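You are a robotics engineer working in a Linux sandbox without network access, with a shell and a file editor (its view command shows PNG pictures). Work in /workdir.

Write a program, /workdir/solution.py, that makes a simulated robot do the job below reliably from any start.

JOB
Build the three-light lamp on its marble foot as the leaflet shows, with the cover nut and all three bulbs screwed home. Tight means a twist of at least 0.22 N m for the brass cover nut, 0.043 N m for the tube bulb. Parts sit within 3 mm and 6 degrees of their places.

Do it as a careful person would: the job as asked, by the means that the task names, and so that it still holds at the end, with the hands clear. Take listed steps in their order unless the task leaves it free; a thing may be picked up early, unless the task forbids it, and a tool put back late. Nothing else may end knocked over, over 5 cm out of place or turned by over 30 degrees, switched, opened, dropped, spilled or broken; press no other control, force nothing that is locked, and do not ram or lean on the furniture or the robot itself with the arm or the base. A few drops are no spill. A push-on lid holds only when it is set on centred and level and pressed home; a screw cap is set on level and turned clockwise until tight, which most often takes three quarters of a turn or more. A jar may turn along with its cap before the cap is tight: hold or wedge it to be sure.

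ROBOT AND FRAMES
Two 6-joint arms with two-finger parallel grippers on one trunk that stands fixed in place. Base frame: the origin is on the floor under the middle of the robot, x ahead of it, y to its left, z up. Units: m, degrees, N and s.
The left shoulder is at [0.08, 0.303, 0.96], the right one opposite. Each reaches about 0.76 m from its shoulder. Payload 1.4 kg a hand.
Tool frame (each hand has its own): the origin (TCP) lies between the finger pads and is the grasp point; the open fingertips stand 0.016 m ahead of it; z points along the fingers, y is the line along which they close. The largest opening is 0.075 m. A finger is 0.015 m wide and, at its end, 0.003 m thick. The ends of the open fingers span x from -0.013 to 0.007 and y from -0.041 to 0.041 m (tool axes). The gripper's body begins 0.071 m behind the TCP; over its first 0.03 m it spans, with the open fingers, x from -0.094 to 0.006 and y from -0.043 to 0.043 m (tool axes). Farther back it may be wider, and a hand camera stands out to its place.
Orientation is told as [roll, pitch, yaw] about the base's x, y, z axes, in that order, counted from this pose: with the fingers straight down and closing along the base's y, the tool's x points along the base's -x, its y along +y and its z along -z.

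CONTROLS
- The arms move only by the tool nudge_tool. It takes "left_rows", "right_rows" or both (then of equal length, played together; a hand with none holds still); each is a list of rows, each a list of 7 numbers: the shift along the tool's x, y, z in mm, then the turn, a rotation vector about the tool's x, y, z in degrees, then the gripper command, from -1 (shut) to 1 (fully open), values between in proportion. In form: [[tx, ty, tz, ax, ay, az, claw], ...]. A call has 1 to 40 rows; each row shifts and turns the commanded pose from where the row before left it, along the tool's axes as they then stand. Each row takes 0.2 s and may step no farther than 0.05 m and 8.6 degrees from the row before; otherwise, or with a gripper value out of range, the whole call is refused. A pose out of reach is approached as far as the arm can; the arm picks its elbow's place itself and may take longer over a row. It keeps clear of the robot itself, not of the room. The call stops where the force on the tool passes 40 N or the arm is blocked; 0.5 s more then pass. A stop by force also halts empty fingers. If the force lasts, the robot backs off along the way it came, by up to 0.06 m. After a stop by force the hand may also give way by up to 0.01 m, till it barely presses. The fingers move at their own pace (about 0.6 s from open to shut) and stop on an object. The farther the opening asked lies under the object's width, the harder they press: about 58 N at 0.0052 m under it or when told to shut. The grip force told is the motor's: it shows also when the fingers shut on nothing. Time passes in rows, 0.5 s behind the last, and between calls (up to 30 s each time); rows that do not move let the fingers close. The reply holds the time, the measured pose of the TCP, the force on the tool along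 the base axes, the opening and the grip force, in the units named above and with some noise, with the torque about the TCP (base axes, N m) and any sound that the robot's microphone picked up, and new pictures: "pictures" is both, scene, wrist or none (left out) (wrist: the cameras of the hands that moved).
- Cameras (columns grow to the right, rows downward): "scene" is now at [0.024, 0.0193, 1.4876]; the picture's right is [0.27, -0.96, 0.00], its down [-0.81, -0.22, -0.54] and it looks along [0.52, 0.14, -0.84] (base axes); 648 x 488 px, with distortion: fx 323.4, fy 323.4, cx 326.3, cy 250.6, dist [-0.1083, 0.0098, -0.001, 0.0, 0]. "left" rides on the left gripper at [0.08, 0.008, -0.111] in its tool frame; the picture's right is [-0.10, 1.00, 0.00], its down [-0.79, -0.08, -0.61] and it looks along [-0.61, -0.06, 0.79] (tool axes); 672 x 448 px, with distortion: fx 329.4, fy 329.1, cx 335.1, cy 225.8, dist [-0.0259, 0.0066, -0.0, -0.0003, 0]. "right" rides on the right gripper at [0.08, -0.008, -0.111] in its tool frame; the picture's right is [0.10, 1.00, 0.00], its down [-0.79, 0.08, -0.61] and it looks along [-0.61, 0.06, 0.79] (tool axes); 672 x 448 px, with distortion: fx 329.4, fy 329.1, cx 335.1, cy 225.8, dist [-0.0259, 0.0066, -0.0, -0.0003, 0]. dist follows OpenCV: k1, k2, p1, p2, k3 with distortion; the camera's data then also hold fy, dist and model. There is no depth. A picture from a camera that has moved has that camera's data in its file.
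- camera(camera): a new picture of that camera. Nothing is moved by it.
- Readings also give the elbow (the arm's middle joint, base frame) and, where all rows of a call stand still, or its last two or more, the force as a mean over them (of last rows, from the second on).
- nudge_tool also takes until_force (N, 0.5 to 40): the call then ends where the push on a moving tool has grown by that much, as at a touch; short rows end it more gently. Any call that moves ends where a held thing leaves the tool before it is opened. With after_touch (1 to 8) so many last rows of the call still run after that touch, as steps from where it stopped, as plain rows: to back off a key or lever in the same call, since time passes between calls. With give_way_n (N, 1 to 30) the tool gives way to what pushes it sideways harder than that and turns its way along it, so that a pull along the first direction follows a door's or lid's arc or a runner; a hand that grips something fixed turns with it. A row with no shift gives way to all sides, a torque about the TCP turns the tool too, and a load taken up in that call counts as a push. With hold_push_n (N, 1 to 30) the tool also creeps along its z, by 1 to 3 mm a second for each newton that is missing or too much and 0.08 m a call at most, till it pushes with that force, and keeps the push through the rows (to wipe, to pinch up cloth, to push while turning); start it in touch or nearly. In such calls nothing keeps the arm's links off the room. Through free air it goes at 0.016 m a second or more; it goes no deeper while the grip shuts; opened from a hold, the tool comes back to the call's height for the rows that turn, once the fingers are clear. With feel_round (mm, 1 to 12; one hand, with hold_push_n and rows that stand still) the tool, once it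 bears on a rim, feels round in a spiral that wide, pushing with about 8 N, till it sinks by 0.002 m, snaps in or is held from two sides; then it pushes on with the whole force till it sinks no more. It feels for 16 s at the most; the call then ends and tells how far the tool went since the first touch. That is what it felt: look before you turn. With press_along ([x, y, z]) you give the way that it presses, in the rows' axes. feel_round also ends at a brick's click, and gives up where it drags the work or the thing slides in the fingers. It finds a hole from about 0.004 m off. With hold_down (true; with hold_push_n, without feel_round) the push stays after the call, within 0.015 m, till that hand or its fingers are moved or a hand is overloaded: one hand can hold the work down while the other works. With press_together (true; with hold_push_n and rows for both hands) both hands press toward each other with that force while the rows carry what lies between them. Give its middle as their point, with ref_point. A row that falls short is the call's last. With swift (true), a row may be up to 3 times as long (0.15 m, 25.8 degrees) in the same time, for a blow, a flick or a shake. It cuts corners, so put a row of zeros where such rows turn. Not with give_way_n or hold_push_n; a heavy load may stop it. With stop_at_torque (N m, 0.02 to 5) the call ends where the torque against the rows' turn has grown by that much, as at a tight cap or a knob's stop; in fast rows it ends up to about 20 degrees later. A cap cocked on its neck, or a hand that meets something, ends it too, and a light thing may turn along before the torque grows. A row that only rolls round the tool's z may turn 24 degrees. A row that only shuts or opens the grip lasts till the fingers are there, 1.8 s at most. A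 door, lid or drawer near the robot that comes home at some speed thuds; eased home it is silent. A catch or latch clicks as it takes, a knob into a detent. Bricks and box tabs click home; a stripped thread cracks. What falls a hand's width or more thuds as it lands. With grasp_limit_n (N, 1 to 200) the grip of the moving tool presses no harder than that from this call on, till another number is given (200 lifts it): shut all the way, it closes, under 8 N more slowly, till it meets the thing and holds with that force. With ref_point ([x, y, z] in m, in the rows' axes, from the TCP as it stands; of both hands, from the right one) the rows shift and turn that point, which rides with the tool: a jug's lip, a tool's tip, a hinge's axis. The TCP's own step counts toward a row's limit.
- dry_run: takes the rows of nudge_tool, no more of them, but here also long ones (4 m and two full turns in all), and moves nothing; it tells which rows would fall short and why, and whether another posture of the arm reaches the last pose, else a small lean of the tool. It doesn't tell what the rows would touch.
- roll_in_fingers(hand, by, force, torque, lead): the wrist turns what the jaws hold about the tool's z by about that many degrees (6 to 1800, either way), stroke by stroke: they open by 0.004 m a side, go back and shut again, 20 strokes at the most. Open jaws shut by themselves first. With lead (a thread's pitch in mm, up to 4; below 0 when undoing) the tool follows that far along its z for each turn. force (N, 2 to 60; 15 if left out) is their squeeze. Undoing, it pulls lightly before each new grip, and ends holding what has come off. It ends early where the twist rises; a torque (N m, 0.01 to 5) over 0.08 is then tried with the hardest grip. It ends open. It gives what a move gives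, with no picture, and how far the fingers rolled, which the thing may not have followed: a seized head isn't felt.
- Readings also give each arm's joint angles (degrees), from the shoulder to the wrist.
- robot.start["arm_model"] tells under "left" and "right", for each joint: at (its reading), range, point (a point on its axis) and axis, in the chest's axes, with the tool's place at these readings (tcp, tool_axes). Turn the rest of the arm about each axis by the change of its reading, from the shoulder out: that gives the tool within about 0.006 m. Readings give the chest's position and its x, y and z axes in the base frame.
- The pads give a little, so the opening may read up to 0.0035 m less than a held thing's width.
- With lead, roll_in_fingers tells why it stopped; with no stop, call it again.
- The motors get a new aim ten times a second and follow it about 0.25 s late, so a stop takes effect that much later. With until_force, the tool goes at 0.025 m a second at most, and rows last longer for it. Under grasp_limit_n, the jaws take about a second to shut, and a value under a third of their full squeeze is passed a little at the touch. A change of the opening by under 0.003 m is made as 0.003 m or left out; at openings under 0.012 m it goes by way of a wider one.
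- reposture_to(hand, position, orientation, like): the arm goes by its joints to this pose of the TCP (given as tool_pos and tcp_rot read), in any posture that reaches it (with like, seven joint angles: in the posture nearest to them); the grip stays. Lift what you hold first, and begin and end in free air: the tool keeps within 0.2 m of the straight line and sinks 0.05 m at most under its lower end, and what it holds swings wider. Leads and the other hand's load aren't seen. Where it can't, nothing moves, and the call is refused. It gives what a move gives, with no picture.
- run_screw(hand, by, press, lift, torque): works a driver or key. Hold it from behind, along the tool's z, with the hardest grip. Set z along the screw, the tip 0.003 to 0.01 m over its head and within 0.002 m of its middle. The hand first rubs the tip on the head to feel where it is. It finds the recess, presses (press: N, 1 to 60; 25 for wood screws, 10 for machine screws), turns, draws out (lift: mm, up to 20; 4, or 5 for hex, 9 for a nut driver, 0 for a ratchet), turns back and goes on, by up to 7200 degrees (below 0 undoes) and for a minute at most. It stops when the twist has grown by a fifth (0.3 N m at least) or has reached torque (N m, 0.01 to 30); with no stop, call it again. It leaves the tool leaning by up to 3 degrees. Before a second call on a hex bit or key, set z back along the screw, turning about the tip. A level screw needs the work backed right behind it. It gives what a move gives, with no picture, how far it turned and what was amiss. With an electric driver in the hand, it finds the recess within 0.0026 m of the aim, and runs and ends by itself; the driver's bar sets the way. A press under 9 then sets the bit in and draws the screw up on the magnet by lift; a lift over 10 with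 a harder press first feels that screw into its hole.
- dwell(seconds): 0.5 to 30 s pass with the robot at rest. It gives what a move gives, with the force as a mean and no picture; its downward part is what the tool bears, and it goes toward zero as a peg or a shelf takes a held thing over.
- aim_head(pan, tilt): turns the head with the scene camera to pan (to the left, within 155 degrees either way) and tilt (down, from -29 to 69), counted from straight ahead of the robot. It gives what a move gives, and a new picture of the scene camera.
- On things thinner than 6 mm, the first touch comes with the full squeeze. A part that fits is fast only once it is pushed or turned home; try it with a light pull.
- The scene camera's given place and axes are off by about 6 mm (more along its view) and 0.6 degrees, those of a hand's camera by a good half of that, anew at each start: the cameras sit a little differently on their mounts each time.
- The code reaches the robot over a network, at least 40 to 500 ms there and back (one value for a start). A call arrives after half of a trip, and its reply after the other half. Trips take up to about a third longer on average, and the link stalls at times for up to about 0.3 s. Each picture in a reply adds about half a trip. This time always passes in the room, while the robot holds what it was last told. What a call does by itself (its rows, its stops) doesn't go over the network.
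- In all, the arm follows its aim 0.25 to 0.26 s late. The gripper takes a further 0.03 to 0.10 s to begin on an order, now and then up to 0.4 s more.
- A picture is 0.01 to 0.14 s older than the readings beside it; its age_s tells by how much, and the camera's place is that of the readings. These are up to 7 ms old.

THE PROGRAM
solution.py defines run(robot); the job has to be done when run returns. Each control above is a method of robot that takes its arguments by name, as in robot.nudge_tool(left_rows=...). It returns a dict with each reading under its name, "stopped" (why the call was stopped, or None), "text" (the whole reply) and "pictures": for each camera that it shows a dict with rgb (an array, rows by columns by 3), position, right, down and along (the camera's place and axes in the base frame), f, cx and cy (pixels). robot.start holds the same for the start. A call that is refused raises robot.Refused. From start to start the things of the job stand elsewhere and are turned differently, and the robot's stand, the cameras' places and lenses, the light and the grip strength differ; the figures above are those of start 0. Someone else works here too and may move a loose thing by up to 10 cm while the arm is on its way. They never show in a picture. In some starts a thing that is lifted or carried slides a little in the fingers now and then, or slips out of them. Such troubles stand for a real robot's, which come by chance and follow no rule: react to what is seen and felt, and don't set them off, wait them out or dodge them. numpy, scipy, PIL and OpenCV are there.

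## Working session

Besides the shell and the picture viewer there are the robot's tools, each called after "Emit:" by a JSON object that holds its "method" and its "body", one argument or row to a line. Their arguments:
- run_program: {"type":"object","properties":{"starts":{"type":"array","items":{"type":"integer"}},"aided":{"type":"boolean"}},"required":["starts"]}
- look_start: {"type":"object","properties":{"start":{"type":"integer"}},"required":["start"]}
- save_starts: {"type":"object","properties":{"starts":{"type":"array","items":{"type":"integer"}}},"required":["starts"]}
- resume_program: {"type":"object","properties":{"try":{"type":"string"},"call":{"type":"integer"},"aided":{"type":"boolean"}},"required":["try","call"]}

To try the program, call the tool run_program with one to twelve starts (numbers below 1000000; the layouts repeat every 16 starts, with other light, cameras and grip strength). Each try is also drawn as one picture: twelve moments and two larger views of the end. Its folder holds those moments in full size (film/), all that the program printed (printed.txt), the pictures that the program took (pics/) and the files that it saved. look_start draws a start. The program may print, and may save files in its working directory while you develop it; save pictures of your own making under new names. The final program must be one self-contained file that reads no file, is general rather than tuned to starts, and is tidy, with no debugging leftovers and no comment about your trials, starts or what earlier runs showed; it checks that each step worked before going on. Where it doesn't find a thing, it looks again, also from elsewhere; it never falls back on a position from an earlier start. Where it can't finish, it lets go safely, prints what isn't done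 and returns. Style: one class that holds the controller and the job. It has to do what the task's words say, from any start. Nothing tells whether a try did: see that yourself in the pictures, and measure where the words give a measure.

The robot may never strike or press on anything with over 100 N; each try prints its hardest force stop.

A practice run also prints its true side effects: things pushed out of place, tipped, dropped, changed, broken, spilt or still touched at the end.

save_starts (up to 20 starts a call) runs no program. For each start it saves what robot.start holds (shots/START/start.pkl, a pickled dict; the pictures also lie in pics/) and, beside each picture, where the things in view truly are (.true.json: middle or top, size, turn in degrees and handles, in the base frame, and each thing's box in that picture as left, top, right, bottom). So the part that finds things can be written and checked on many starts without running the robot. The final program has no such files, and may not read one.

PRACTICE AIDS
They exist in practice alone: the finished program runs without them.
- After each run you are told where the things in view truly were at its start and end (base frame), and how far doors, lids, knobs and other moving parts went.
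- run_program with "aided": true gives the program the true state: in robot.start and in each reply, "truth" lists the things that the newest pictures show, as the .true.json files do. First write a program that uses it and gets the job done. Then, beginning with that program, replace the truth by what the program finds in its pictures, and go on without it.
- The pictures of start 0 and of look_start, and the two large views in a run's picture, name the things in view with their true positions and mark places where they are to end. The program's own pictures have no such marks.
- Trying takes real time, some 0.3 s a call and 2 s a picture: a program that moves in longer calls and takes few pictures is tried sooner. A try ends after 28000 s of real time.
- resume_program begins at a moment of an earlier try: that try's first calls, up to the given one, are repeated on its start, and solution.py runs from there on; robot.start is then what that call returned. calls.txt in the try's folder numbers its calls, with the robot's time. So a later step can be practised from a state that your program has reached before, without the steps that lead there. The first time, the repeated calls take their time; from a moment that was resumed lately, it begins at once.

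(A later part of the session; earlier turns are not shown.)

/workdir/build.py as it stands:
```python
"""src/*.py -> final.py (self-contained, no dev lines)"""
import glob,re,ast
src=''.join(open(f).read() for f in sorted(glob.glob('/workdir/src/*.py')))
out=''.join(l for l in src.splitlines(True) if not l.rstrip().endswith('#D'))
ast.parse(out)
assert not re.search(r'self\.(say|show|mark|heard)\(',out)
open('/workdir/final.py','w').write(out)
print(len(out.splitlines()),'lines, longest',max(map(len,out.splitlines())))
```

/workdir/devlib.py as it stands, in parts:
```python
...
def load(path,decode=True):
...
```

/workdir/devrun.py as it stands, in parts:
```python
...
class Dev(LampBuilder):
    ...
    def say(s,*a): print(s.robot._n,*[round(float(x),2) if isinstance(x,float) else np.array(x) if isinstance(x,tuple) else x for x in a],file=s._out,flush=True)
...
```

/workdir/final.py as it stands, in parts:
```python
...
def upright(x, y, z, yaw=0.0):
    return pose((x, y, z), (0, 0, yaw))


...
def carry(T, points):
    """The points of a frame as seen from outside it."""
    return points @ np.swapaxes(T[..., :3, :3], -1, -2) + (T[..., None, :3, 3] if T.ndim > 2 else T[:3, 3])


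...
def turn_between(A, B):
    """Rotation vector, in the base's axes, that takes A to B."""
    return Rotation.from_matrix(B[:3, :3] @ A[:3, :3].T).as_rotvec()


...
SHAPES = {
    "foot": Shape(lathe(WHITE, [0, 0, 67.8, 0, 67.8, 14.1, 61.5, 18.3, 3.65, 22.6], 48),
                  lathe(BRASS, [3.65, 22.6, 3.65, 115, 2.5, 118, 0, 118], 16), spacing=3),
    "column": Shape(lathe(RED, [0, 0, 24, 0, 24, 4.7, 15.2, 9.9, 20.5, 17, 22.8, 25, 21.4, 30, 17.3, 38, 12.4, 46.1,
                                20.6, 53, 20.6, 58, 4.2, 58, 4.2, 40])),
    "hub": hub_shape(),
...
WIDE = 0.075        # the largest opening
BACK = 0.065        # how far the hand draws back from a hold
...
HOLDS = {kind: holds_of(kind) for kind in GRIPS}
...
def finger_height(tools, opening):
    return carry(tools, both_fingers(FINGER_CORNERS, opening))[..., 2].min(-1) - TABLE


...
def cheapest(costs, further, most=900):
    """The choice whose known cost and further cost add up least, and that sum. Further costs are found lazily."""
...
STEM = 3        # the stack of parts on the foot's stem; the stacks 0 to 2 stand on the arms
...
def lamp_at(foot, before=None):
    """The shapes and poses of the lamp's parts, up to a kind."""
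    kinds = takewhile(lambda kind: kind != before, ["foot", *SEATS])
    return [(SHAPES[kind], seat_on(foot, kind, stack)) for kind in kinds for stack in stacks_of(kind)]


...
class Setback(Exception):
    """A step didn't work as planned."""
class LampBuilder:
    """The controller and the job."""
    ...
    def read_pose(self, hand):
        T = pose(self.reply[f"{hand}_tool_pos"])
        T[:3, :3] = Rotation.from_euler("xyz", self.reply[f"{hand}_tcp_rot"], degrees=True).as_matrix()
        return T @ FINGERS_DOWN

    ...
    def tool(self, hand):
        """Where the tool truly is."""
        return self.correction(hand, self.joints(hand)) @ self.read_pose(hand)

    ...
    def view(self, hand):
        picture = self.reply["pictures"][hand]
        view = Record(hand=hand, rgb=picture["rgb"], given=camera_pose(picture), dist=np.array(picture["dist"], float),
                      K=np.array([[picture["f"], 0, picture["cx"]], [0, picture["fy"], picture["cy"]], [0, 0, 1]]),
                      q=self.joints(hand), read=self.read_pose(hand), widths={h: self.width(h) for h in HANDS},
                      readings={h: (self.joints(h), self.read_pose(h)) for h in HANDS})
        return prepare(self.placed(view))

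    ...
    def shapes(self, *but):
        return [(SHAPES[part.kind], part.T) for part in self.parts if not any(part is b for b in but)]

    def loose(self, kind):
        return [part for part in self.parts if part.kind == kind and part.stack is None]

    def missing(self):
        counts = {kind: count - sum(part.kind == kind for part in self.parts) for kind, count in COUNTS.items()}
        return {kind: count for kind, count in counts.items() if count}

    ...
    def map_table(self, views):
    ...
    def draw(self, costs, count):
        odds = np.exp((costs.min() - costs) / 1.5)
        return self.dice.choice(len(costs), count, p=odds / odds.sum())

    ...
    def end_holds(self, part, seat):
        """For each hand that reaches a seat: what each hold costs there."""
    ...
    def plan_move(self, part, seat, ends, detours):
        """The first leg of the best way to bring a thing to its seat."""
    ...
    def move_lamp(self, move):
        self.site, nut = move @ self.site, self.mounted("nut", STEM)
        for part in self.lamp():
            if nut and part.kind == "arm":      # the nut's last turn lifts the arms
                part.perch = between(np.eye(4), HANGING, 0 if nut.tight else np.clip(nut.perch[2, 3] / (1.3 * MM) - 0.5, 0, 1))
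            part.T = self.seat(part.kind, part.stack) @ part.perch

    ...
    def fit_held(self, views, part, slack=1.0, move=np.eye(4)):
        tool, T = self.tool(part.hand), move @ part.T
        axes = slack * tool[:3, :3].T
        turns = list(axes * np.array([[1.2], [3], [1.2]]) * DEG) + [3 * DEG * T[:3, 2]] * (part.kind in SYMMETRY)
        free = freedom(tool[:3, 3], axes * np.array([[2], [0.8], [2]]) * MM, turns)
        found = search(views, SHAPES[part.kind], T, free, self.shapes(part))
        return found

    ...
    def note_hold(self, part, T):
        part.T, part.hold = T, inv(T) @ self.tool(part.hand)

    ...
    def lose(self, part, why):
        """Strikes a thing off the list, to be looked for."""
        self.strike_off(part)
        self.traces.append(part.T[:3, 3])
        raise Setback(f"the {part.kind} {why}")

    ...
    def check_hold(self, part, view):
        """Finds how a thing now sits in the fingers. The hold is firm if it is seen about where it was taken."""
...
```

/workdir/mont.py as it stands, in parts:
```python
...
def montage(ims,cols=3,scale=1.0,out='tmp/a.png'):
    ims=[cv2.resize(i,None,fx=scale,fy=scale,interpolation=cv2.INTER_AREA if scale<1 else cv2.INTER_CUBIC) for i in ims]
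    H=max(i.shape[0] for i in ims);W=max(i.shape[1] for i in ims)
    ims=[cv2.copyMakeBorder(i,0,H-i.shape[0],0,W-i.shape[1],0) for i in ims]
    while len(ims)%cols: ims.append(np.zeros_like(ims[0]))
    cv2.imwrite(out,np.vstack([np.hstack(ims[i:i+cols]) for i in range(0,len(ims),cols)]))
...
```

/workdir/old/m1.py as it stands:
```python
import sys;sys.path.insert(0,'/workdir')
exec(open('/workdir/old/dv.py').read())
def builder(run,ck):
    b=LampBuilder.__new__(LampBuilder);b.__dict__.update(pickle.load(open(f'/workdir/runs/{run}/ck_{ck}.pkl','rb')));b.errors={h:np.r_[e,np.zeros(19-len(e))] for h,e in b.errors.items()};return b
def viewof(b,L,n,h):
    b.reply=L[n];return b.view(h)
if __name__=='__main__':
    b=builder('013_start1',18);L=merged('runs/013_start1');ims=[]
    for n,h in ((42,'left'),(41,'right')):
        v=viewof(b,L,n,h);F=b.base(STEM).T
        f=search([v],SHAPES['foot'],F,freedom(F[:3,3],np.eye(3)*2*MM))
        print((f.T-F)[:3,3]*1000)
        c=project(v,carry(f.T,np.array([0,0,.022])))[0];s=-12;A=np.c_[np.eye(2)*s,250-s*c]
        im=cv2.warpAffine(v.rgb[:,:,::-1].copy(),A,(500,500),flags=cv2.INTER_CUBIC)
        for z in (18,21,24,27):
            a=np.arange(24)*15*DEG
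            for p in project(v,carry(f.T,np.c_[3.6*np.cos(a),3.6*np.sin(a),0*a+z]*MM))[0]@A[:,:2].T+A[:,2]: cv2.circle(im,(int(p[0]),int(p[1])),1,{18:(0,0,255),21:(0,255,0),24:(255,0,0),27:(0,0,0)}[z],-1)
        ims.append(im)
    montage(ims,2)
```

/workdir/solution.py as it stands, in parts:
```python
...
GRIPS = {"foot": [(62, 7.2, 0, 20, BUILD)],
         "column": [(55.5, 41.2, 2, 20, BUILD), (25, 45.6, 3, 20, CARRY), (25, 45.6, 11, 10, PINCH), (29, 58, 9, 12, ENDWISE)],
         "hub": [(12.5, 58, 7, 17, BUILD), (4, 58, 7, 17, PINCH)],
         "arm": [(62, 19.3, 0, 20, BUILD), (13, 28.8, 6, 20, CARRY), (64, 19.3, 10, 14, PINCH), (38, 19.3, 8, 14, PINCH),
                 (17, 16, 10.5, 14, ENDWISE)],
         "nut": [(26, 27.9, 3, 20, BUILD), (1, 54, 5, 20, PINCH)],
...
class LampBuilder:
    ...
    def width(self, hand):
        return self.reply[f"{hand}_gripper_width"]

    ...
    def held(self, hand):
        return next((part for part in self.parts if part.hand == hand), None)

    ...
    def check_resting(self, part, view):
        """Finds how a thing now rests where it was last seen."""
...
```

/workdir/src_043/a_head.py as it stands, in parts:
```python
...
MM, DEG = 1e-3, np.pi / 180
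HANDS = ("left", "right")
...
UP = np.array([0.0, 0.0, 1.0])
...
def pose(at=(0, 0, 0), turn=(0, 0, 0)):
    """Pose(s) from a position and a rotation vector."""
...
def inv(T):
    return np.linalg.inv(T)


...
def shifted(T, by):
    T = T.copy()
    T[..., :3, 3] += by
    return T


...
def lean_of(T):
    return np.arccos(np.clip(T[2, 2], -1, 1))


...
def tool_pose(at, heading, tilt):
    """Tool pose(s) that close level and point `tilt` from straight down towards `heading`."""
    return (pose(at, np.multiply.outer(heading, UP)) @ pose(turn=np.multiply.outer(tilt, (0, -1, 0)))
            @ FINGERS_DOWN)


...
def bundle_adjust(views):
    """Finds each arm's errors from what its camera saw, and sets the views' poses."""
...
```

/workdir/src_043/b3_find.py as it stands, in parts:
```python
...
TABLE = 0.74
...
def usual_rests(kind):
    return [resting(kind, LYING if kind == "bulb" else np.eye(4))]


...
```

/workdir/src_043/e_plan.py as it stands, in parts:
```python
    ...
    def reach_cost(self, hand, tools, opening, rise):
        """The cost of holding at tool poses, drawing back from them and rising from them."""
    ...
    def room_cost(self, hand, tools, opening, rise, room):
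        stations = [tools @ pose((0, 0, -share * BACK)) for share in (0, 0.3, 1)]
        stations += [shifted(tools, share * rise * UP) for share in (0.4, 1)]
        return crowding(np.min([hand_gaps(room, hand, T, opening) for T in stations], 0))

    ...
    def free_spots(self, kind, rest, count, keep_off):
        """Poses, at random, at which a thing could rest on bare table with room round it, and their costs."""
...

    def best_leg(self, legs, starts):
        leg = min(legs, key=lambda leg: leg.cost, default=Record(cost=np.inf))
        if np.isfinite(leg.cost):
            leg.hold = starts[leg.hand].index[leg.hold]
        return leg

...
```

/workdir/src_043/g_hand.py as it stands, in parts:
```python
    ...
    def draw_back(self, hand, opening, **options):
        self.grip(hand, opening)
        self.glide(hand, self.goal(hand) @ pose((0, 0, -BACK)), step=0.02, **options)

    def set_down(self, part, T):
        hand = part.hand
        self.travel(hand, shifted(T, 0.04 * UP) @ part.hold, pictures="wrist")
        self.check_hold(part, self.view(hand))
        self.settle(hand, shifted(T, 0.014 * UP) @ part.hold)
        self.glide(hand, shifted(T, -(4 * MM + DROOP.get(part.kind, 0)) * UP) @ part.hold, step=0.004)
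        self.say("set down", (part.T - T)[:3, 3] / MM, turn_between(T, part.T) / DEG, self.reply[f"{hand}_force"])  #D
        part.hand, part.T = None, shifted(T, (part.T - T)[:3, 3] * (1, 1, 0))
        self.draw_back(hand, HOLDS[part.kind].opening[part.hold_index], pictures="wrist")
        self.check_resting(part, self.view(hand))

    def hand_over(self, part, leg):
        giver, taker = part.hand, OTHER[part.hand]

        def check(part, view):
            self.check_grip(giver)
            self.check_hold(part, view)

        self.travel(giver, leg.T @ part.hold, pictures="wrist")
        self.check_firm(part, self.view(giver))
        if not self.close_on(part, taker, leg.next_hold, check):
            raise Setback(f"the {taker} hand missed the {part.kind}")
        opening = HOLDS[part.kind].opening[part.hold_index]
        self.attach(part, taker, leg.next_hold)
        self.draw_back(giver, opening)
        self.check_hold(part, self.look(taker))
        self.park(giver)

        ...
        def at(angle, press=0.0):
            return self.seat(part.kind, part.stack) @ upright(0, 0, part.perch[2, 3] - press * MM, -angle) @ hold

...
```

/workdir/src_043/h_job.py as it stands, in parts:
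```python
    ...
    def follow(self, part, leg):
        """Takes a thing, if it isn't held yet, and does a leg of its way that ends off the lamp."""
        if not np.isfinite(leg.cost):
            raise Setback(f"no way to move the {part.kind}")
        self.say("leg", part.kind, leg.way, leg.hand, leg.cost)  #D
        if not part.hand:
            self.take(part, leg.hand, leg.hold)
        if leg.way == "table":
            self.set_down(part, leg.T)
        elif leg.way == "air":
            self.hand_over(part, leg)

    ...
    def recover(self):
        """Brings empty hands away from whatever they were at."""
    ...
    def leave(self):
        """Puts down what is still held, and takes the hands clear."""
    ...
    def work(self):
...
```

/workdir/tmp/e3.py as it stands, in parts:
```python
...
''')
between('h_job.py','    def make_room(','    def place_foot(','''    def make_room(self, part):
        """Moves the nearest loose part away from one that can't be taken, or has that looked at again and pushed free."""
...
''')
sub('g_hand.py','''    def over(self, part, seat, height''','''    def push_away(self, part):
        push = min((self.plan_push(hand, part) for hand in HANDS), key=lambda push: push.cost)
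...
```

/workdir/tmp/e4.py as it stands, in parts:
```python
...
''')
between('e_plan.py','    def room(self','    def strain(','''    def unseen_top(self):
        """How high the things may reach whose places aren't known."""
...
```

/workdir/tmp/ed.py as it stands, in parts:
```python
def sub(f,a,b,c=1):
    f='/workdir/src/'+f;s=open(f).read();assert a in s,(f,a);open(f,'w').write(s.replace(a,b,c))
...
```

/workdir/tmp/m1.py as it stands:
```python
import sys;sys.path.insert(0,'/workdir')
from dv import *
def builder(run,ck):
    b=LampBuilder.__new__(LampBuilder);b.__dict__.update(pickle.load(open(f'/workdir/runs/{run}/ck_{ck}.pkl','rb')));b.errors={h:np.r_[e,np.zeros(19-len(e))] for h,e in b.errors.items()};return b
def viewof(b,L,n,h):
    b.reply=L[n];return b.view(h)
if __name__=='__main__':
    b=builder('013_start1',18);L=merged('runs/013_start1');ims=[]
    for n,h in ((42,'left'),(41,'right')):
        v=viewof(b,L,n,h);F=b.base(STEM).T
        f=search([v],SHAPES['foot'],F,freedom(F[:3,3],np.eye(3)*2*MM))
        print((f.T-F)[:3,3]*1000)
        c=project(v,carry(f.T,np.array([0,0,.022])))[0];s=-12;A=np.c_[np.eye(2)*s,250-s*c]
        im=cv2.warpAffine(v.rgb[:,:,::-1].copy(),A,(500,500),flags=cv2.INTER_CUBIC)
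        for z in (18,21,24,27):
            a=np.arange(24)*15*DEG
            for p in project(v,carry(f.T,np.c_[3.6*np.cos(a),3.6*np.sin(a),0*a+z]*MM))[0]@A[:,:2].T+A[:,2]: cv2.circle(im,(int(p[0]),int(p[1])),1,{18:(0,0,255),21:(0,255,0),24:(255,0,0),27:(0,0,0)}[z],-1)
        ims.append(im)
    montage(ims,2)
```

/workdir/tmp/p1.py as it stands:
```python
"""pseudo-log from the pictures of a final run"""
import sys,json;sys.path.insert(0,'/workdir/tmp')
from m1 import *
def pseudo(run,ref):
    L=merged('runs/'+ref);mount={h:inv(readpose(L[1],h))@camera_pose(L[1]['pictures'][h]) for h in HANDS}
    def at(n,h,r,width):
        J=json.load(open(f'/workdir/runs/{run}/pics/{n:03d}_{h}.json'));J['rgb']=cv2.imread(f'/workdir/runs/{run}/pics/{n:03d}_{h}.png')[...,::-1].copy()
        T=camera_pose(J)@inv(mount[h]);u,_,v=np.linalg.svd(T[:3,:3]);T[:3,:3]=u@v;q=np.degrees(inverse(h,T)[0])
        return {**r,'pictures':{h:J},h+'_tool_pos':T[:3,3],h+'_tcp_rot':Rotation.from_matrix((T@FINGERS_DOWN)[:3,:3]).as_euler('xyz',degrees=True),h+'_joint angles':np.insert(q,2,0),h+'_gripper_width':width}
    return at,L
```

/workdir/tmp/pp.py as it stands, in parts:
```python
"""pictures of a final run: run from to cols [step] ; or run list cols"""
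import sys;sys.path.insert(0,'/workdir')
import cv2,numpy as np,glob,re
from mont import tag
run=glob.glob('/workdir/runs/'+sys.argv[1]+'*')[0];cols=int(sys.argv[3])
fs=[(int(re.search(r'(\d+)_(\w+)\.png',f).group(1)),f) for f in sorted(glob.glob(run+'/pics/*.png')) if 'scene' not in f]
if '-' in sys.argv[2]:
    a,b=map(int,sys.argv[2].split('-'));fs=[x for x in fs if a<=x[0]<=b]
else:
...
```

```bash
cd /workdir && for f in $(grep -ln "pseudo(" tmp/*.py | grep -v p1.py | head -2); do echo "== $f"; cat $f; done; cat devlib.py; ls runs/039_start108 | head -60 | tr '\n' ' '; grep "=====" runs/039_start108/dev.txt | head -24
```

```text
== tmp/k10.py
"""low wrist pictures of a final run within a range"""
import sys,json;sys.path.insert(0,'/workdir/tmp')
from p1 import *
import os
ims=[]
for run,lo,hi in [a.split(':') for a in sys.argv[1:]]:
    at,L=pseudo(run,'039_start96');out=[]
    for f in sorted(glob.glob(f'runs/{run}/pics/*t.png')):
        n,h=os.path.basename(f)[:-4].split('_');n=int(n)
        if int(lo)<=n<=int(hi):
            r=at(n,h,L[0],WIDE);p=r[h+'_tool_pos']
            if p[2]<.835:
                im=cv2.imread(f)[::-1,::-1][60:380,176:496];ims.append(tag(cv2.resize((255*(im/255.)**.7).astype(np.uint8),(150,150),interpolation=cv2.INTER_AREA),f'{run[-3:]} {n}{h[0]}'));out.append(f'{n}{h[0]} {np.int32(p*1000)}')
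    print(run,'; '.join(out))
montage(ims,10)
== tmp/k11.py
import sys,json;sys.path.insert(0,'/workdir/tmp')
from p1 import *
import os
LampBuilder.say=lambda s,*a:None;LampBuilder.show=lambda s,*a:None
run=sys.argv[1];at,L=pseudo(run,'039_start96');b=LampBuilder(Record(start=L[0]))
ns=sorted({int(os.path.basename(f)[:3]) for f in glob.glob(f'runs/{run}/pics/*_left.png')}&{int(os.path.basename(f)[:3]) for f in glob.glob(f'runs/{run}/pics/*_right.png')});ns=[n for n in ns if 0<n<20][:11]
V=[]
for n in ns:
    r=at(n,'left',L[0],WIDE);p=r['pictures'];r=at(n,'right',r,WIDE);r['pictures']={**p,**r['pictures']};b.reply=r;V+=[b.view(h) for h in HANDS]
b.errors=bundle_adjust(V);b.map_table(V);ims=[]
for w in sys.argv[2].split(','):
    n,h=int(w[:-1]),{'l':'left','r':'right'}[w[-1]];b.reply=at(n,h,L[0],.044);v=b.view(h);T=b.tool(h)
    hit=T[:3,3]+T[:3,2]*(T[2,3]-.752)/-T[2,2];yaw=np.arctan2(T[1,1],T[0,1])+np.pi/2
    fs=[]
    for flip in (0,np.pi):
        R=upright(*hit[:2],0,yaw+flip)@usual_rests('bulb')[0]
        fs.append(max((locate([v],'bulb',R@pose((0,0,d*MM)),3*MM) for d in range(-30,31,6)),key=lambda f:(f.share-.25)*f.length))
    print(w,[(round(f.share,2),round(f.length)) for f in fs])
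    ims+=[draw(v,[(SHAPES['bulb'],f.T)],150,f'{w} {f.share:.2f}') for f in fs]
montage(ims,10);os.rename('tmp/a.png',f'tmp/{run}.png')
import numpy as np, cv2, pickle, time
from scipy.spatial.transform import Rotation as Rot
R0=np.diag([-1.,1,-1])
def rpy2R(r): return Rot.from_euler('xyz',r,degrees=True).as_matrix()@R0
def R2rpy(R): return Rot.from_matrix(R@R0).as_euler('xyz',degrees=True)
class Rec:
    """wraps robot, logs all calls"""
    def __init__(s,robot,name='log.pkl'):
        s._r=robot; s.start=robot.start; s.Refused=robot.Refused; s._f=open(name,'wb'); s._n=0; s._put('start',{},robot.start)
    def _put(s,name,kw,r):
        r2=dict(r)
        if 'pictures' in r2 and r2['pictures']:
            r2['pictures']={c:{k:(v if k!='rgb' else cv2.imencode('.png',v)[1]) for k,v in p.items()} for c,p in r['pictures'].items()}
        pickle.dump(dict(n=s._n,name=name,kw=kw,r=r2,wall=time.time()),s._f); s._f.flush()
    def __getattr__(s,name):
        f=getattr(s._r,name)
        def g(**kw):
            r=f(**kw); s._n+=1; s._put(name,kw,r); return r
        return g
def load(path,decode=True):
    out=[]
    with open(path,'rb') as f:
        while True:
            try: e=pickle.load(f)
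            except Exception: break
            if decode and isinstance(e,dict) and 'r' in e:
                for p in (e['r'].get('pictures') or {}).values(): p['rgb']=cv2.imdecode(p['rgb'],1)
            out.append(e)
    return out
class Dev:
    def __init__(s,robot):
        s.robot=Rec(robot); s.last=robot.start; s.claw={'left':1,'right':1}
        s.cmd={h:s.pose(h) for h in ('left','right')}; s.out=open('dev.txt','w')
    def say(s,*a): print(*a,file=s.out,flush=True)
    def pose(s,h): return np.array(s.last[h+'_tool_pos']),rpy2R(s.last[h+'_tcp_rot'])
    def rows(s,h,p,R,frm,step=0.03,astep=7):
        p0,Ra=frm
        rv=Rot.from_matrix(Ra.T@R).as_rotvec()
        n=int(max(1,np.ceil(np.linalg.norm(p-p0)/step),np.ceil(np.degrees(np.linalg.norm(rv))/astep)))
        rows=[];Rc=Ra
        for i in range(n):
            rows.append([float(v) for v in (*(Rc.T@(p-p0)/n*1000),*np.degrees(rv/n),s.claw[h])])
            Rc=Rc@Rot.from_rotvec(rv/n).as_matrix()
        return rows
    def move(s,h,p,rpy,frm='meas',**kw):
        p=np.array(p,float);R=rpy2R(rpy) if np.size(rpy)==3 else rpy
        rows=s.rows(h,p,R,s.pose(h) if frm=='meas' else s.cmd[h])
        s.last=s.robot.nudge_tool(**{h+'_rows':rows},**kw); s.cmd[h]=(p,R)
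        q,Q=s.pose(h)
        s.say(s.robot._n,h,'t',s.last['clock'],'want',np.round(p,4),np.round(R2rpy(R),1),'err mm',np.round((q-p)*1000,1),'rot',np.round(np.degrees(Rot.from_matrix(Q@R.T).as_rotvec()),1),'F',s.last[h+'_force'],s.last['stopped'])
        return s.last
    def raw(s,h,rows,**kw):
        p0,Ra=s.pose(h)
        s.last=s.robot.nudge_tool(**{h+'_rows':rows},**kw)
        q,Q=s.pose(h)
        s.say(s.robot._n,h,'t',s.last['clock'],'raw',np.round(np.sum(rows,0)[:6],2),'moved',np.round(Ra.T@(q-p0)*1000,1),np.round(np.degrees(Rot.from_matrix(Ra.T@Q).as_rotvec()),1),'pos',q,'F',s.last[h+'_force'],'w',s.last[h+'_gripper_width'],s.last[h+'_grasp_force'],s.last['stopped'])
        return s.last
calls.txt ck_103.pkl ck_11.pkl ck_119.pkl ck_130.pkl ck_135.pkl ck_149.pkl ck_157.pkl ck_170.pkl ck_178.pkl ck_204.pkl ck_211.pkl ck_225.pkl ck_24.pkl ck_28.pkl ck_291.pkl ck_301.pkl ck_31.pkl ck_313.pkl ck_320.pkl ck_332.pkl ck_339.pkl ck_35.pkl ck_353.pkl ck_361.pkl ck_374.pkl ck_38.pkl ck_382.pkl ck_395.pkl ck_402.pkl ck_415.pkl ck_434.pkl ck_446.pkl ck_484.pkl ck_501.pkl ck_514.pkl ck_53.pkl ck_548.pkl ck_560.pkl ck_576.pkl ck_589.pkl ck_60.pkl ck_624.pkl ck_632.pkl ck_647.pkl ck_655.pkl ck_667.pkl ck_674.pkl ck_692.pkl ck_73.pkl ck_82.pkl ck_94.pkl dev.txt film film.png fits log.pkl pics printed.txt solution.py 11 ===== foot 3 clock 45.8 real 135 cpu 23
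24 ===== foot 3 clock 100.1 real 189 cpu 25
28 ===== foot 3 clock 113.5 real 203 cpu 27
31 ===== foot 3 clock 126.9 real 219 cpu 29
35 ===== foot 3 clock 141.7 real 234 cpu 30
38 ===== foot 3 clock 156.3 real 250 cpu 32
53 ===== column 3 clock 190.7 real 295 cpu 34
60 ===== mount column 3 clock 206.8 real 316 cpu 35
73 ===== hub 3 clock 233.8 real 360 cpu 37
82 ===== mount hub 3 clock 255.2 real 383 cpu 37
94 ===== arm 0 clock 275.2 real 421 cpu 39
103 ===== mount arm 0 clock 298.8 real 449 cpu 42
119 ===== arm 1 clock 325.4 real 494 cpu 44
130 ===== arm 1 clock 356.9 real 529 cpu 51
135 ===== arm 1 clock 382.6 real 575 cpu 77
149 ===== arm 1 clock 443.2 real 637 cpu 84
157 ===== mount arm 1 clock 466.4 real 661 cpu 87
170 ===== arm 2 clock 489.0 real 703 cpu 89
178 ===== mount arm 2 clock 510.0 real 724 cpu 90
204 ===== nut 3 clock 552.0 real 809 cpu 94
211 ===== mount nut 3 clock 569.8 real 825 cpu 95
225 ===== nut 3 clock 593.6 real 862 cpu 97
291 ===== cup 0 clock 773.1 real 1212 cpu 101
301 ===== mount cup 0 clock 799.2 real 1235 cpu 103
```

```bash
cd /workdir && python - <<'E'
import sys;sys.path.insert(0,'tmp')
from ed import *
sub('e_plan.py','''    def best_leg(self, legs, starts):''','''    def plan_release(self, part, count=20000):
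        """The best pose, however askew, in which a held thing can be brought down on bare table and let go."""
        opening = np.full(count, HOLDS[part.kind].opening[part.hold_index])
        tools = tool_pose(np.zeros(3), np.zeros(count), self.dice.uniform(0, 80, count) * DEG)
        tools = tools @ pose(turn=self.dice.normal(0, 15 * DEG, (count, 3)))
        rests = tools @ inv(part.hold)
        lowest = (rests[:, 2, :3] @ SHAPES[part.kind].corners.T).min(1) + rests[:, 2, 3] - TABLE
        fall = np.maximum(lowest - finger_height(tools, opening) + 3 * MM, 0)
        poses, cost = self.free_spots(part.kind, shifted(rests, np.outer(fall - lowest, UP)), count,
                                      self.shapes(part) + lamp_at(self.site))
        tools, room = poses @ part.hold, self.room(but=[part])
        lean = np.arccos(poses[:, 2, 2].clip(-1, 1)) - lean_of(usual_rests(part.kind)[0])
        cost += self.reach_cost(part.hand, tools, opening, BACK) + (fall / (6 * MM)) ** 2 + (lean / (15 * DEG)) ** 2
        k, total = cheapest(cost, lambda k: self.room_cost(part.hand, tools[k], opening[k], BACK, room))
        return Record(cost=total, **{} if k is None else dict(T=poses[k]))

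    def best_leg(self, legs, starts):''')
sub('h_job.py','''        if not np.isfinite(leg.cost):
            raise Setback(f"no way to move the {part.kind}")
''','''        if not np.isfinite(leg.cost):
            if part.hand and self.setbacks > 1:
                self.release(part)
            raise Setback(f"no way to move the {part.kind}")
''')
sub('g_hand.py','''    def hand_over(self, part, leg):''','''    def release(self, part):
        """Lays down a thing that can go nowhere as it is held, and has it looked for where it comes to rest."""
        plan = self.plan_release(part)
        self.say("release", part.kind, plan.cost)  #D
        if np.isfinite(plan.cost):
            try:
                self.set_down(part, plan.T)
            except Setback:
                if part.hand:
                    raise
            self.lose(part, "could go nowhere as it was held, and was laid down")

    def hand_over(self, part, leg):''')
E
grep -n "def lean_of" -A3 src/*.py; grep -n "def usual_rests" -A8 src/b3_find.py; grep -n "^def pose" -A10 src/a_head.py
cat > tmp/k12.py <<'E'
"""state of 043_start140 after its last picture, rebuilt from the pictures"""
import sys,json;sys.path.insert(0,'/workdir/tmp')
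from p1 import *
import os
LampBuilder.say=lambda s,*a:None;LampBuilder.show=lambda s,*a:None
run='043_start140';at,L=pseudo(run,'039_start96');b=LampBuilder(Record(start=L[0]));V=[]
for n in (1,2,4,5,7,8,10,11,13,14,16):
    r=at(n,'left',L[0],WIDE);p=r['pictures'];r=at(n,'right',r,WIDE);r['pictures']={**p,**r['pictures']};b.reply=r;V+=[b.view(h) for h in HANDS]
b.errors=bundle_adjust(V);b.map_table(V);print(b.missing(),b.traces)
for p in b.parts: print(p.kind,np.int32(p.T[:3,3]*1000))
d={k:v for k,v in b.__dict__.items() if k not in('robot','reply')};pickle.dump(d,open('tmp/s140.pkl','wb'))
E
time python tmp/k12.py
```

```text
src/a_head.py:73:def lean_of(T):
src/a_head.py-74-    return np.arccos(np.clip(T[2, 2], -1, 1))
src/a_head.py-75-
src/a_head.py-76-
25:def usual_rests(kind):
26-    return [resting(kind, LYING if kind == "bulb" else np.eye(4))]
27-
28-
29-def all_rests(kind):
30-    """Also the attitudes in which a thing may lie after a fall: those that keep its weight lowest."""
31-    if kind in ("bulb", "foot", "block"):
32-        return usual_rests(kind)
33-    shape = SHAPES[kind]
26:def pose(at=(0, 0, 0), turn=(0, 0, 0)):
27-    """Pose(s) from a position and a rotation vector."""
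28-    at, turn = np.broadcast_arrays(np.asarray(at, float), np.asarray(turn, float))
29-    T = np.zeros(at.shape[:-1] + (4, 4))
30-    T[..., :3, :3] = Rotation.from_rotvec(turn.reshape(-1, 3).copy()).as_matrix().reshape(at.shape + (3,))
31-    T[..., :3, 3], T[..., 3, 3] = at, 1
32-    return T
33-
34-
35-def upright(x, y, z, yaw=0.0):
36-    return pose((x, y, z), (0, 0, yaw))
{} []
foot [479  47 741]
cup [332 -14 740]
cup [552 238 739]
block [ 568 -316  739]
cup [449 175 740]
nut [ 365 -155  739]
column [ 418 -417  738]
sleeve [385 271 739]
sleeve [298 288 739]
sleeve [362 170 739]
shade [339 532 740]
bulb [ 408 -277  751]
shade [505 367 739]
arm [ 433 -343  739]
shade [489 522 740]
arm [ 510 -254  739]
arm [ 569 -105  739]
hub [ 437 -109  740]
bulb [ 265 -130  751]
bulb [ 480 -369  750]
real	0m23.874s
user	0m41.472s
sys	0m0.567s
```

```bash
cd /workdir && cat > tmp/k13.py <<'E'
import sys,json;sys.path.insert(0,'/workdir/tmp')
from p1 import *
LampBuilder.say=lambda s,*a:None;LampBuilder.show=lambda s,*a:None
run='043_start140';at,L=pseudo(run,'039_start96');b=LampBuilder(Record(start=L[0]));b.__dict__.update(pickle.load(open('tmp/s140.pkl','rb')))
b.site=upright(.361,.009,TABLE,-8*DEG)
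def put(p,stack): p.stack,p.perch,p.tight=stack,np.eye(4),True
for k in ('foot','column','hub','nut'): put(b.loose(k)[0],STEM)
for s in range(3): put(b.loose('arm')[0],s)
put(b.loose('cup')[0],0);b.move_lamp(np.eye(4))
cup=max(b.loose('cup'),key=lambda p:p.T[0,3]);H=HOLDS['cup']
r=at(345,'right',L[0],WIDE);b.reply=at(344,'left',r,.05);v=b.view('left');cup.hand,cup.width='left',.05
fs=[]
for k in np.flatnonzero(H.builds&H.clear)[::36]:
    cup.hold=H.T[k];cup.T=b.tool('left')@inv(cup.hold);f=b.fit_held([v],cup,2);fs.append((f.share,k,f.T));print(round(H.tilt[k]/DEG),round(f.share,2),round(lean_of(f.T)/DEG))
_,k,T=max(fs,key=lambda f:f[0]-3*lean_of(f[2])-.0);cup.hold_index=k;b.note_hold(cup,T);ims=[]
for n in (348,349,350,355):
    b.reply=at(n,'left',r,.05);v=b.view('left');cup.T=b.tool('left')@inv(cup.hold);b.check_hold(cup,v)
    print(n,cup.firm,np.round(turn_between(H.T[k],cup.hold)/DEG),np.round((cup.hold-H.T[k])[:3,3]/MM))
    ims.append(draw(v,[(SHAPES['cup'],cup.T)],300,str(n)))
montage(ims,4)
b.opening['left']=0.;b.aim={h:b.read_pose(h) for h in HANDS}
pickle.dump({k:v for k,v in b.__dict__.items() if k not in('robot','reply')},open('tmp/s140b.pkl','wb'))
seat=b.seat('cup',1);ends=b.end_holds(cup,seat);cup.firm=False
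print('old',b.plan_move(cup,seat,ends,True).cost)
for i in range(3):
    t=time.time();p=b.plan_release(cup);print('release',round(p.cost,1),np.round(p.T[:3,3],3),'lean',round(lean_of(p.T)/DEG),'low',round((carry(p.T,SHAPES['cup'].corners)[:,2].min()-TABLE)/MM,1),'fingers',np.round(finger_height(p.T@cup.hold,np.array(.071))/MM,1),round(time.time()-t,1))
E
time python tmp/k13.py
```

```text
0 0.53 9
8 0.81 1
15 0.81 1
22 0.81 1
30 0.81 1
37 0.81 1
45 0.52 16
348 True [ 1. -5.  1.] [ 4.  0. -1.]
349 True [  7. -24.  -0.] [ 1.  2. -0.]
350 False [  7. -24.  -0.] [ 1.  2. -0.]
355 False [ 16. -22.  -2.] [14.  3. -9.]
old inf
release 4.6 [0.35 0.34 0.76] lean 26 low 5.4 fingers 3.0 0.2
release 3.8 [0.55 0.24 0.75] lean 22 low 4.7 fingers 3.0 0.1
release 3.9 [0.36 0.38 0.75] lean 22 low 5.6 fingers 3.0 0.2
real	0m6.180s
user	0m9.558s
sys	0m0.152s
```

View /workdir/tmp/a.png

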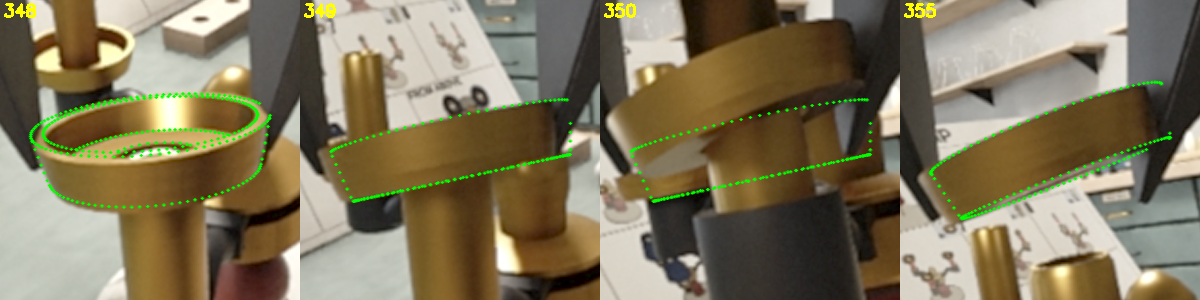

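```bash
cd /workdir && python - <<'E'
import sys;sys.path.insert(0,'tmp')
from ed import *
sub('g_hand.py','''            try:
                self.set_down(part, plan.T)
            except Setback:
                if part.hand:
                    raise
''','''            self.set_down(part, plan.T)
''')
sub('g_hand.py','''        self.draw_back(hand, HOLDS[part.kind].opening[part.hold_index], pictures="wrist")
        self.check_resting(part, self.view(hand))
''','''        self.draw_back(hand, HOLDS[part.kind].opening[part.hold_index], pictures="wrist")
''')
sub('h_job.py','''            self.set_down(part, leg.T)
''','''            self.set_down(part, leg.T)
            self.check_resting(part, self.view(leg.hand))
''')
E
grep -n "set_down\|^Record\|as Record\|class Record" src/*.py
cat > tmp/k14.py <<'E'
"""plan_release with random askew holds, all kinds"""
import sys;sys.path.insert(0,'/workdir/tmp')
from m1 import *
LampBuilder.say=lambda s,*a:None
rng=np.random.default_rng(1)
for kind in GRIPS:
    out=[]
    for i in range(12):
        b=builder('039_start108',[11,53,149,291][i%4] if kind=='bulb' else 11);p=b.loose(kind)[0];H=HOLDS[kind]
        k=rng.choice(np.flatnonzero(H.builds&H.clear if i<7 or kind in('foot','shade') else H.clear&(np.abs(H.tilt)<100*DEG)))
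        p.hand,p.hold_index=HANDS[i%2],k;p.hold=H.T[k]@pose(rng.normal(0,(6,1,6))*MM,rng.normal(0,(12,25,4))*DEG);p.T=b.tool(p.hand)@inv(p.hold)
        r=b.plan_release(p)
        out.append('inf' if not np.isfinite(r.cost) else f"{r.cost:.0f}/{lean_of(r.T)/DEG:.0f}d/{(carry(r.T,SHAPES[kind].corners)[:,2].min()-TABLE)/MM:.0f}mm")
    print(kind,*out)
E
python tmp/k14.py
cat > tmp/sol_140.py <<'E'
import sys
sys.path.insert(0,'/workdir')
import devrun
from devrun import *
devrun.LIMIT=8
class T(Dev):
    def open_places(s): return [p for p in Dev.open_places(s) if p[0]=='cup']
def run(robot):
    b=T(robot)
    try:
        b.__dict__.update(pickle.load(open('/workdir/tmp/s140b.pkl','rb')));b.aim={h:b.read_pose(h) for h in HANDS}
        cup=b.held('left');cup.width=b.width('left');cup.T=b.tool('left')@inv(cup.hold);cup.firm=False
        b.setbacks=1;b.recover();b.work();b.leave();print('left',b.open_places())
    except Exception:
        b.say(traceback.format_exc());print('CRASH',traceback.format_exc()[-600:])
E
python -c "
import sys;sys.path.insert(0,'/workdir')
from devrun import *
d=pickle.load(open('/workdir/tmp/s140b.pkl','rb'));print(list(d),d['opening'],type(d['parts'][0]))"; cp tmp/sol_140.py solution.py
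```

```text
src/a_head.py:9:from types import SimpleNamespace as Record
src/g_hand.py:39:    def set_down(self, part, T):
src/g_hand.py:54:            self.set_down(part, plan.T)
src/h_job.py:14:            self.set_down(part, leg.T)
foot 3/15d/0mm 10/31d/0mm 4/15d/0mm 16/50d/0mm 4/13d/0mm inf 1/9d/0mm 7/25d/0mm 2/8d/0mm 8/26d/0mm 3/12d/-0mm 15/49d/-0mm
column 2/14d/0mm 0/6d/0mm 2/12d/0mm 0/3d/0mm 1/11d/-0mm 0/2d/0mm 7/30d/0mm 3/23d/-0mm 6/28d/0mm 0/5d/-0mm 1/11d/0mm 1/7d/0mm
hub 1/10d/-0mm 2/20d/0mm 8/36d/0mm 1/14d/0mm 0/8d/0mm 9/36d/0mm 2/18d/4mm 1/8d/-0mm 2/12d/-0mm 10/44d/0mm 1/5d/3mm 2/10d/6mm
arm 1/6d/0mm 3/17d/-0mm 0/2d/0mm 0/1d/-0mm 2/14d/0mm 0/6d/0mm 7/33d/0mm 0/5d/-0mm 4/31d/0mm 10/46d/0mm 1/10d/0mm 14/54d/0mm
nut 1/8d/0mm 1/3d/0mm 0/6d/0mm 1/8d/0mm 1/7d/0mm 1/2d/0mm 0/3d/0mm 4/26d/6mm 4/22d/7mm 9/38d/0mm 9/46d/0mm 6/30d/0mm
cup 1/9d/0mm 2/12d/1mm 1/13d/0mm 1/10d/-0mm 0/1d/0mm 1/13d/0mm 1/14d/2mm 5/21d/0mm 1/13d/0mm 3/15d/5mm 1/14d/0mm 2/10d/4mm
sleeve 3/12d/0mm 2/17d/0mm 0/7d/0mm 0/7d/0mm 0/6d/0mm 1/8d/0mm 0/2d/0mm 14/52d/0mm 7/30d/2mm 3/22d/0mm 37/86d/-0mm 26/69d/0mm
shade 1/9d/-0mm 5/19d/0mm 1/7d/-0mm 4/5d/0mm 1/11d/0mm 6/27d/0mm 13/40d/-0mm 4/18d/0mm 1/11d/-0mm 5/23d/0mm 0/5d/-0mm 10/32d/0mm
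bulb 9/55d/6mm 2/71d/-0mm 8/51d/-0mm 2/69d/0mm 1/81d/2mm 1/87d/-0mm 5/65d/0mm 8/54d/-0mm 5/59d/0mm 8/53d/0mm 1/81d/3mm 0/93d/0mm
['errors', 'level', 'aim', 'opening', 'parts', 'traces', 'site', 'setbacks', 'dice', 'bare', 'region', 'top', 'free', 'clutter'] {'left': 0.0, 'right': 0.075} <class 'types.SimpleNamespace'>
```

Emit:
{"method": "resume_program", "body": {
  "try": "043_start140",
  "call": 309
}}

```text
start 140: the program ran to its end; ended at 981 s after 62 calls; force stops 0; side effects: none; picture: runs/044_start140/film.png
truly, at the start (base frame, m): marble lamp foot middle [0.483, 0.049, 0.799], turned 2.0 degrees; turned red column middle [0.424, -0.417, 0.769], turned 128.0 degrees; brass arm hub middle [0.442, -0.109, 0.751], turned -4.0 degrees; black lamp arm middle [0.409, -0.325, 0.78], turned -32.0 degrees; brass drip cup middle [0.337, -0.013, 0.745], turned -57.0 degrees; cream candle sleeve middle [0.366, 0.172, 0.765], turned -53.0 degrees; indigo candle shade middle [0.343, 0.534, 0.775], turned -54.0 degrees; black lamp arm middle [0.573, -0.138, 0.78], turned 88.0 degrees; brass drip cup middle [0.454, 0.178, 0.745], turned -105.0 degrees; cream candle sleeve middle [0.389, 0.273, 0.765], turned -58.0 degrees; indigo candle shade middle [0.493, 0.525, 0.775], turned 178.0 degrees; black lamp arm middle [0.506, -0.22, 0.78], turned -75.0 degrees; brass drip cup middle [0.557, 0.24, 0.745], turned -80.0 degrees; cream candle sleeve middle [0.302, 0.29, 0.765], turned -167.0 degrees; indigo candle shade middle [0.509, 0.369, 0.775], turned 15.0 degrees; brass cover nut middle [0.37, -0.155, 0.761], turned -90.0 degrees
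truly, at the end (base frame, m): marble lamp foot middle [0.365, 0.011, 0.799], turned 113.0 degrees; turned red column middle [0.365, 0.01, 0.793], turned -119.0 degrees; brass arm hub middle [0.365, 0.011, 0.833], turned 81.0 degrees; black lamp arm middle [0.424, 0.002, 0.87], turned -8.0 degrees; brass drip cup middle [0.459, -0.004, 0.861], turned -65.0 degrees; cream candle sleeve middle [0.366, 0.172, 0.765], turned -53.0 degrees; indigo candle shade middle [0.343, 0.534, 0.775], turned -54.0 degrees; black lamp arm middle [0.328, -0.037, 0.87], turned -127.0 degrees; brass drip cup middle [0.307, -0.065, 0.861], turned 157.0 degrees; cream candle sleeve middle [0.389, 0.273, 0.765], turned -58.0 degrees; indigo candle shade middle [0.493, 0.525, 0.775], turned 178.0 degrees; black lamp arm middle [0.342, 0.066, 0.87], turned 112.0 degrees; brass drip cup middle [0.329, 0.098, 0.861], turned 146.0 degrees; cream candle sleeve middle [0.302, 0.29, 0.765], turned -167.0 degrees; indigo candle shade middle [0.509, 0.369, 0.775], turned 15.0 degrees; brass cover nut middle [0.365, 0.011, 0.866], turned -2.0 degrees
Setback: no way to move the cup.
Setback: no way to move the cup.
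Setback: no way to move the cup.
Setback: the cup could go nowhere as it was held, and was laid down.
Setback: the cup isn't where it was.
left []
```

```bash
cd /workdir; python build.py && cp final.py solution.py; grep -v "  fit\|settle" runs/044_start140/dev.txt | cut -c1-170 | head -60; ls runs/044_start140/pics | grep png | head -20 | tr '\n' ' '; python tmp/pp.py 044_start140 1-26 4
```

```text
2244 lines, longest 138
1 ===== cup 1 clock 830.3 real 6 cpu 1
1 SETBACK no way to move the cup
1 ===== cup 1 clock 830.3 real 7 cpu 2
1 SETBACK no way to move the cup
1 ===== cup 1 clock 830.3 real 7 cpu 2
1 SETBACK no way to move the cup
1 ===== cup 1 clock 830.3 real 7 cpu 2
1 release cup 4.14
2 hold moved cup [ 0.9  0.3 -0.9] [ 0.6 -0.3 -0.6]
4 set down [ 2.1 -1.2  0.9] [-0.1 -0.3 -0. ] [-0.2, -0.4, -0.6]
6 SETBACK the cup could go nowhere as it was held, and was laid down
7 ===== cup 1 clock 848.0 real 31 cpu 3
7 view left 0.01 [-76.6  46.7  27.1]
7 view right 0.25 [35.8 44.3 29. ]
8 view left 0.2 [15.4 42.7 28.4]
8 view right 1.84 [16.7 33.4 34.5]
9 view left 5.81 [-26.6  43.6  27.1]
9 view right 7.54 [75.6 33.2 33.3]
10 refit cup 0.83 2219 [-0.   0.3 -0. ]
10 found [('cup', 0.84, 0)] {}
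10 refit cup 0.83 2219 [ 0.  0. -0.]
10 refit cup 0.84 1586 [ 0. -0. -0.]
10 ===== cup 1 clock 860.3 real 45 cpu 5
10 leg cup direct left 1.16
11 rests cup [ 0.1 -0.4 -0.6]
13 rests cup [-1.8 -0.6 -0.4]
13 SETBACK the cup isn't where it was
14 ===== cup 1 clock 873.3 real 60 cpu 6
14 view left 0.0 [-79.6  43.8  27.2]
14 view right 0.28 [32.8 42.8 27. ]
15 view left 0.11 [ 6.1 48.9 27.2]
15 view right 1.11 [20.6 34.7 31.5]
16 view left 5.65 [34.2 45.6 27.4]
16 view right 7.6 [72.5 34.1 34.2]
17 refit cup 0.89 2476 [-0.1 -1.6 -0.8]
17 found [('cup', 0.85, 0)] {}
17 refit cup 0.88 2476 [-0.  0. -0.]
17 refit cup 0.85 1766 [ 0. -0. -0.]
17 ===== cup 1 clock 884.1 real 73 cpu 8
17 leg cup direct left 2.35
18 rests cup [ 1.8  2.  -0.8]
20 rests cup [-0.3 -0.4  0.3]
22 gripped cup left 30.0 [-0.4 -0.8 -0.7] -2.6 16.9
23 hold moved cup [ 0.2 -0.3 -0.2] [-0.3  0.3  0.1]
23 ===== mount cup 1 clock 898.5 real 89 cpu 9
26 view right 2.09 [44.9 14.8 28. ]
28 hold moved cup [-0.4  0.4  0.5] [-0.1 -0.3 -0.3]
29 lamp [ 0.8 -1.2 -0.1] -0.01 0.58 1
29 sight left [ 0.4 -0.2  0.7] [ 0.5 -0.4  0.6] [0.2 2.6]
29 sight right [0.1 2.1 1.5] [-1.   1.4  1.3] [0.2 0.4]
29 miss [ 0.4  0.7 64. ] True
32 hold moved cup [-0.4  0.  -0.1] [ 0.  -0.1 -0.3]
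32 lowered [ 1.1  0.5 -3.3] [0.5, 0.0, -0.1]
33 hold moved cup [ 1.4 -0.1 -1.2] [ 0.1  0.5 -0.3]
33 lowered [-0.1  0.1 -4.5] [-0.6, 1.0, 3.0]
36 lamp [-0.4 -0.8  1.1] 0.36 0.66 1
36 seated [2.7 0.9 0.8] 0.0 0.73 567
36 seated [-0.5  0.6 -0.8] 0.0 0.69 368
36 ===== cup 2 clock 923.0 real 129 cpu 10
36 leg cup direct left 0.01
356_left.png 358_left.png 362_left.png 364_left.png 365_left.png 366_left.png 367_left.png 369_left.png 372_left.png 373_left.png 374_left.png 375_left.png 377_left.png 380_left.png 385_left.png 386_right.png 389_left.png 390_left.png 393_left.png 394_right.png Traceback (most recent call last):
  File "/workdir/tmp/pp.py", line 16, in <module>
    cv2.imwrite('/workdir/tmp/a.png',np.vstack([np.hstack(ims[i:i+cols]) for i in range(0,len(ims),cols)]));print(len(fs))
                                     ~~~~~~~~~^^^^^^^^^^^^^^^^^^^^^^^^^^^^^^^^^^^^^^^^^^^^^^^^^^^^^^^^^^^^
    return _nx.concatenate(arrs, 0, dtype=dtype, casting=casting)
           ~~~~~~~~~~~~~~~^^^^^^^^^^^^^^^^^^^^^^^^^^^^^^^^^^^^^^^
ValueError: need at least one array to concatenate
```

View /workdir/tmp/a.png

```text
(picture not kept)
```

```bash
cd /workdir && python tmp/pp.py 044_start140 356-377 4; grep -n "^1[13] \|^18 \|^20 " runs/044_start140/dev.txt | cut -c1-160; diff tmp/solution_043.py solution.py
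```

```text
13
27:11   fit rest cup l 0.89 727 [ 0.  -0.1 -0.4]
28:11 rests cup [ 0.1 -0.4 -0.6]
30:13   fit rest cup l 0.17 846 [-0.6 -0.2 -0.3]
31:13 rests cup [-1.8 -0.6 -0.4]
32:13 SETBACK the cup isn't where it was
46:18   fit rest cup l 0.87 689 [ 0.6  0.7 -0.5]
47:18 rests cup [ 1.8  2.  -0.8]
49:20   fit rest cup l 0.88 796 [-0.1 -0.1  0.2]
50:20 rests cup [-0.3 -0.4  0.3]
1495a1496,1511
>     def plan_release(self, part, count=20000):
>         """The best pose, however askew, in which a held thing can be brought down on bare table and let go."""
>         opening = np.full(count, HOLDS[part.kind].opening[part.hold_index])
>         tools = tool_pose(np.zeros(3), np.zeros(count), self.dice.uniform(0, 80, count) * DEG)
>         tools = tools @ pose(turn=self.dice.normal(0, 15 * DEG, (count, 3)))
>         rests = tools @ inv(part.hold)
>         lowest = (rests[:, 2, :3] @ SHAPES[part.kind].corners.T).min(1) + rests[:, 2, 3] - TABLE
>         fall = np.maximum(lowest - finger_height(tools, opening) + 3 * MM, 0)
>         poses, cost = self.free_spots(part.kind, shifted(rests, np.outer(fall - lowest, UP)), count,
>                                       self.shapes(part) + lamp_at(self.site))
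>         tools, room = poses @ part.hold, self.room(but=[part])
>         lean = np.arccos(poses[:, 2, 2].clip(-1, 1)) - lean_of(usual_rests(part.kind)[0])
>         cost += self.reach_cost(part.hand, tools, opening, BACK) + (fall / (6 * MM)) ** 2 + (lean / (15 * DEG)) ** 2
>         k, total = cheapest(cost, lambda k: self.room_cost(part.hand, tools[k], opening[k], BACK, room))
>         return Record(cost=total, **{} if k is None else dict(T=poses[k]))
> 
1929c1945,1951
<         self.check_resting(part, self.view(hand))
---
> 
>     def release(self, part):
>         """Lays down a thing that can go nowhere as it is held, and has it looked for where it comes to rest."""
>         plan = self.plan_release(part)
>         if np.isfinite(plan.cost):
>             self.set_down(part, plan.T)
>             self.lose(part, "could go nowhere as it was held, and was laid down")
2091a2114,2115
>             if part.hand and self.setbacks > 1:
>                 self.release(part)
2096a2121
>             self.check_resting(part, self.view(leg.hand))
```

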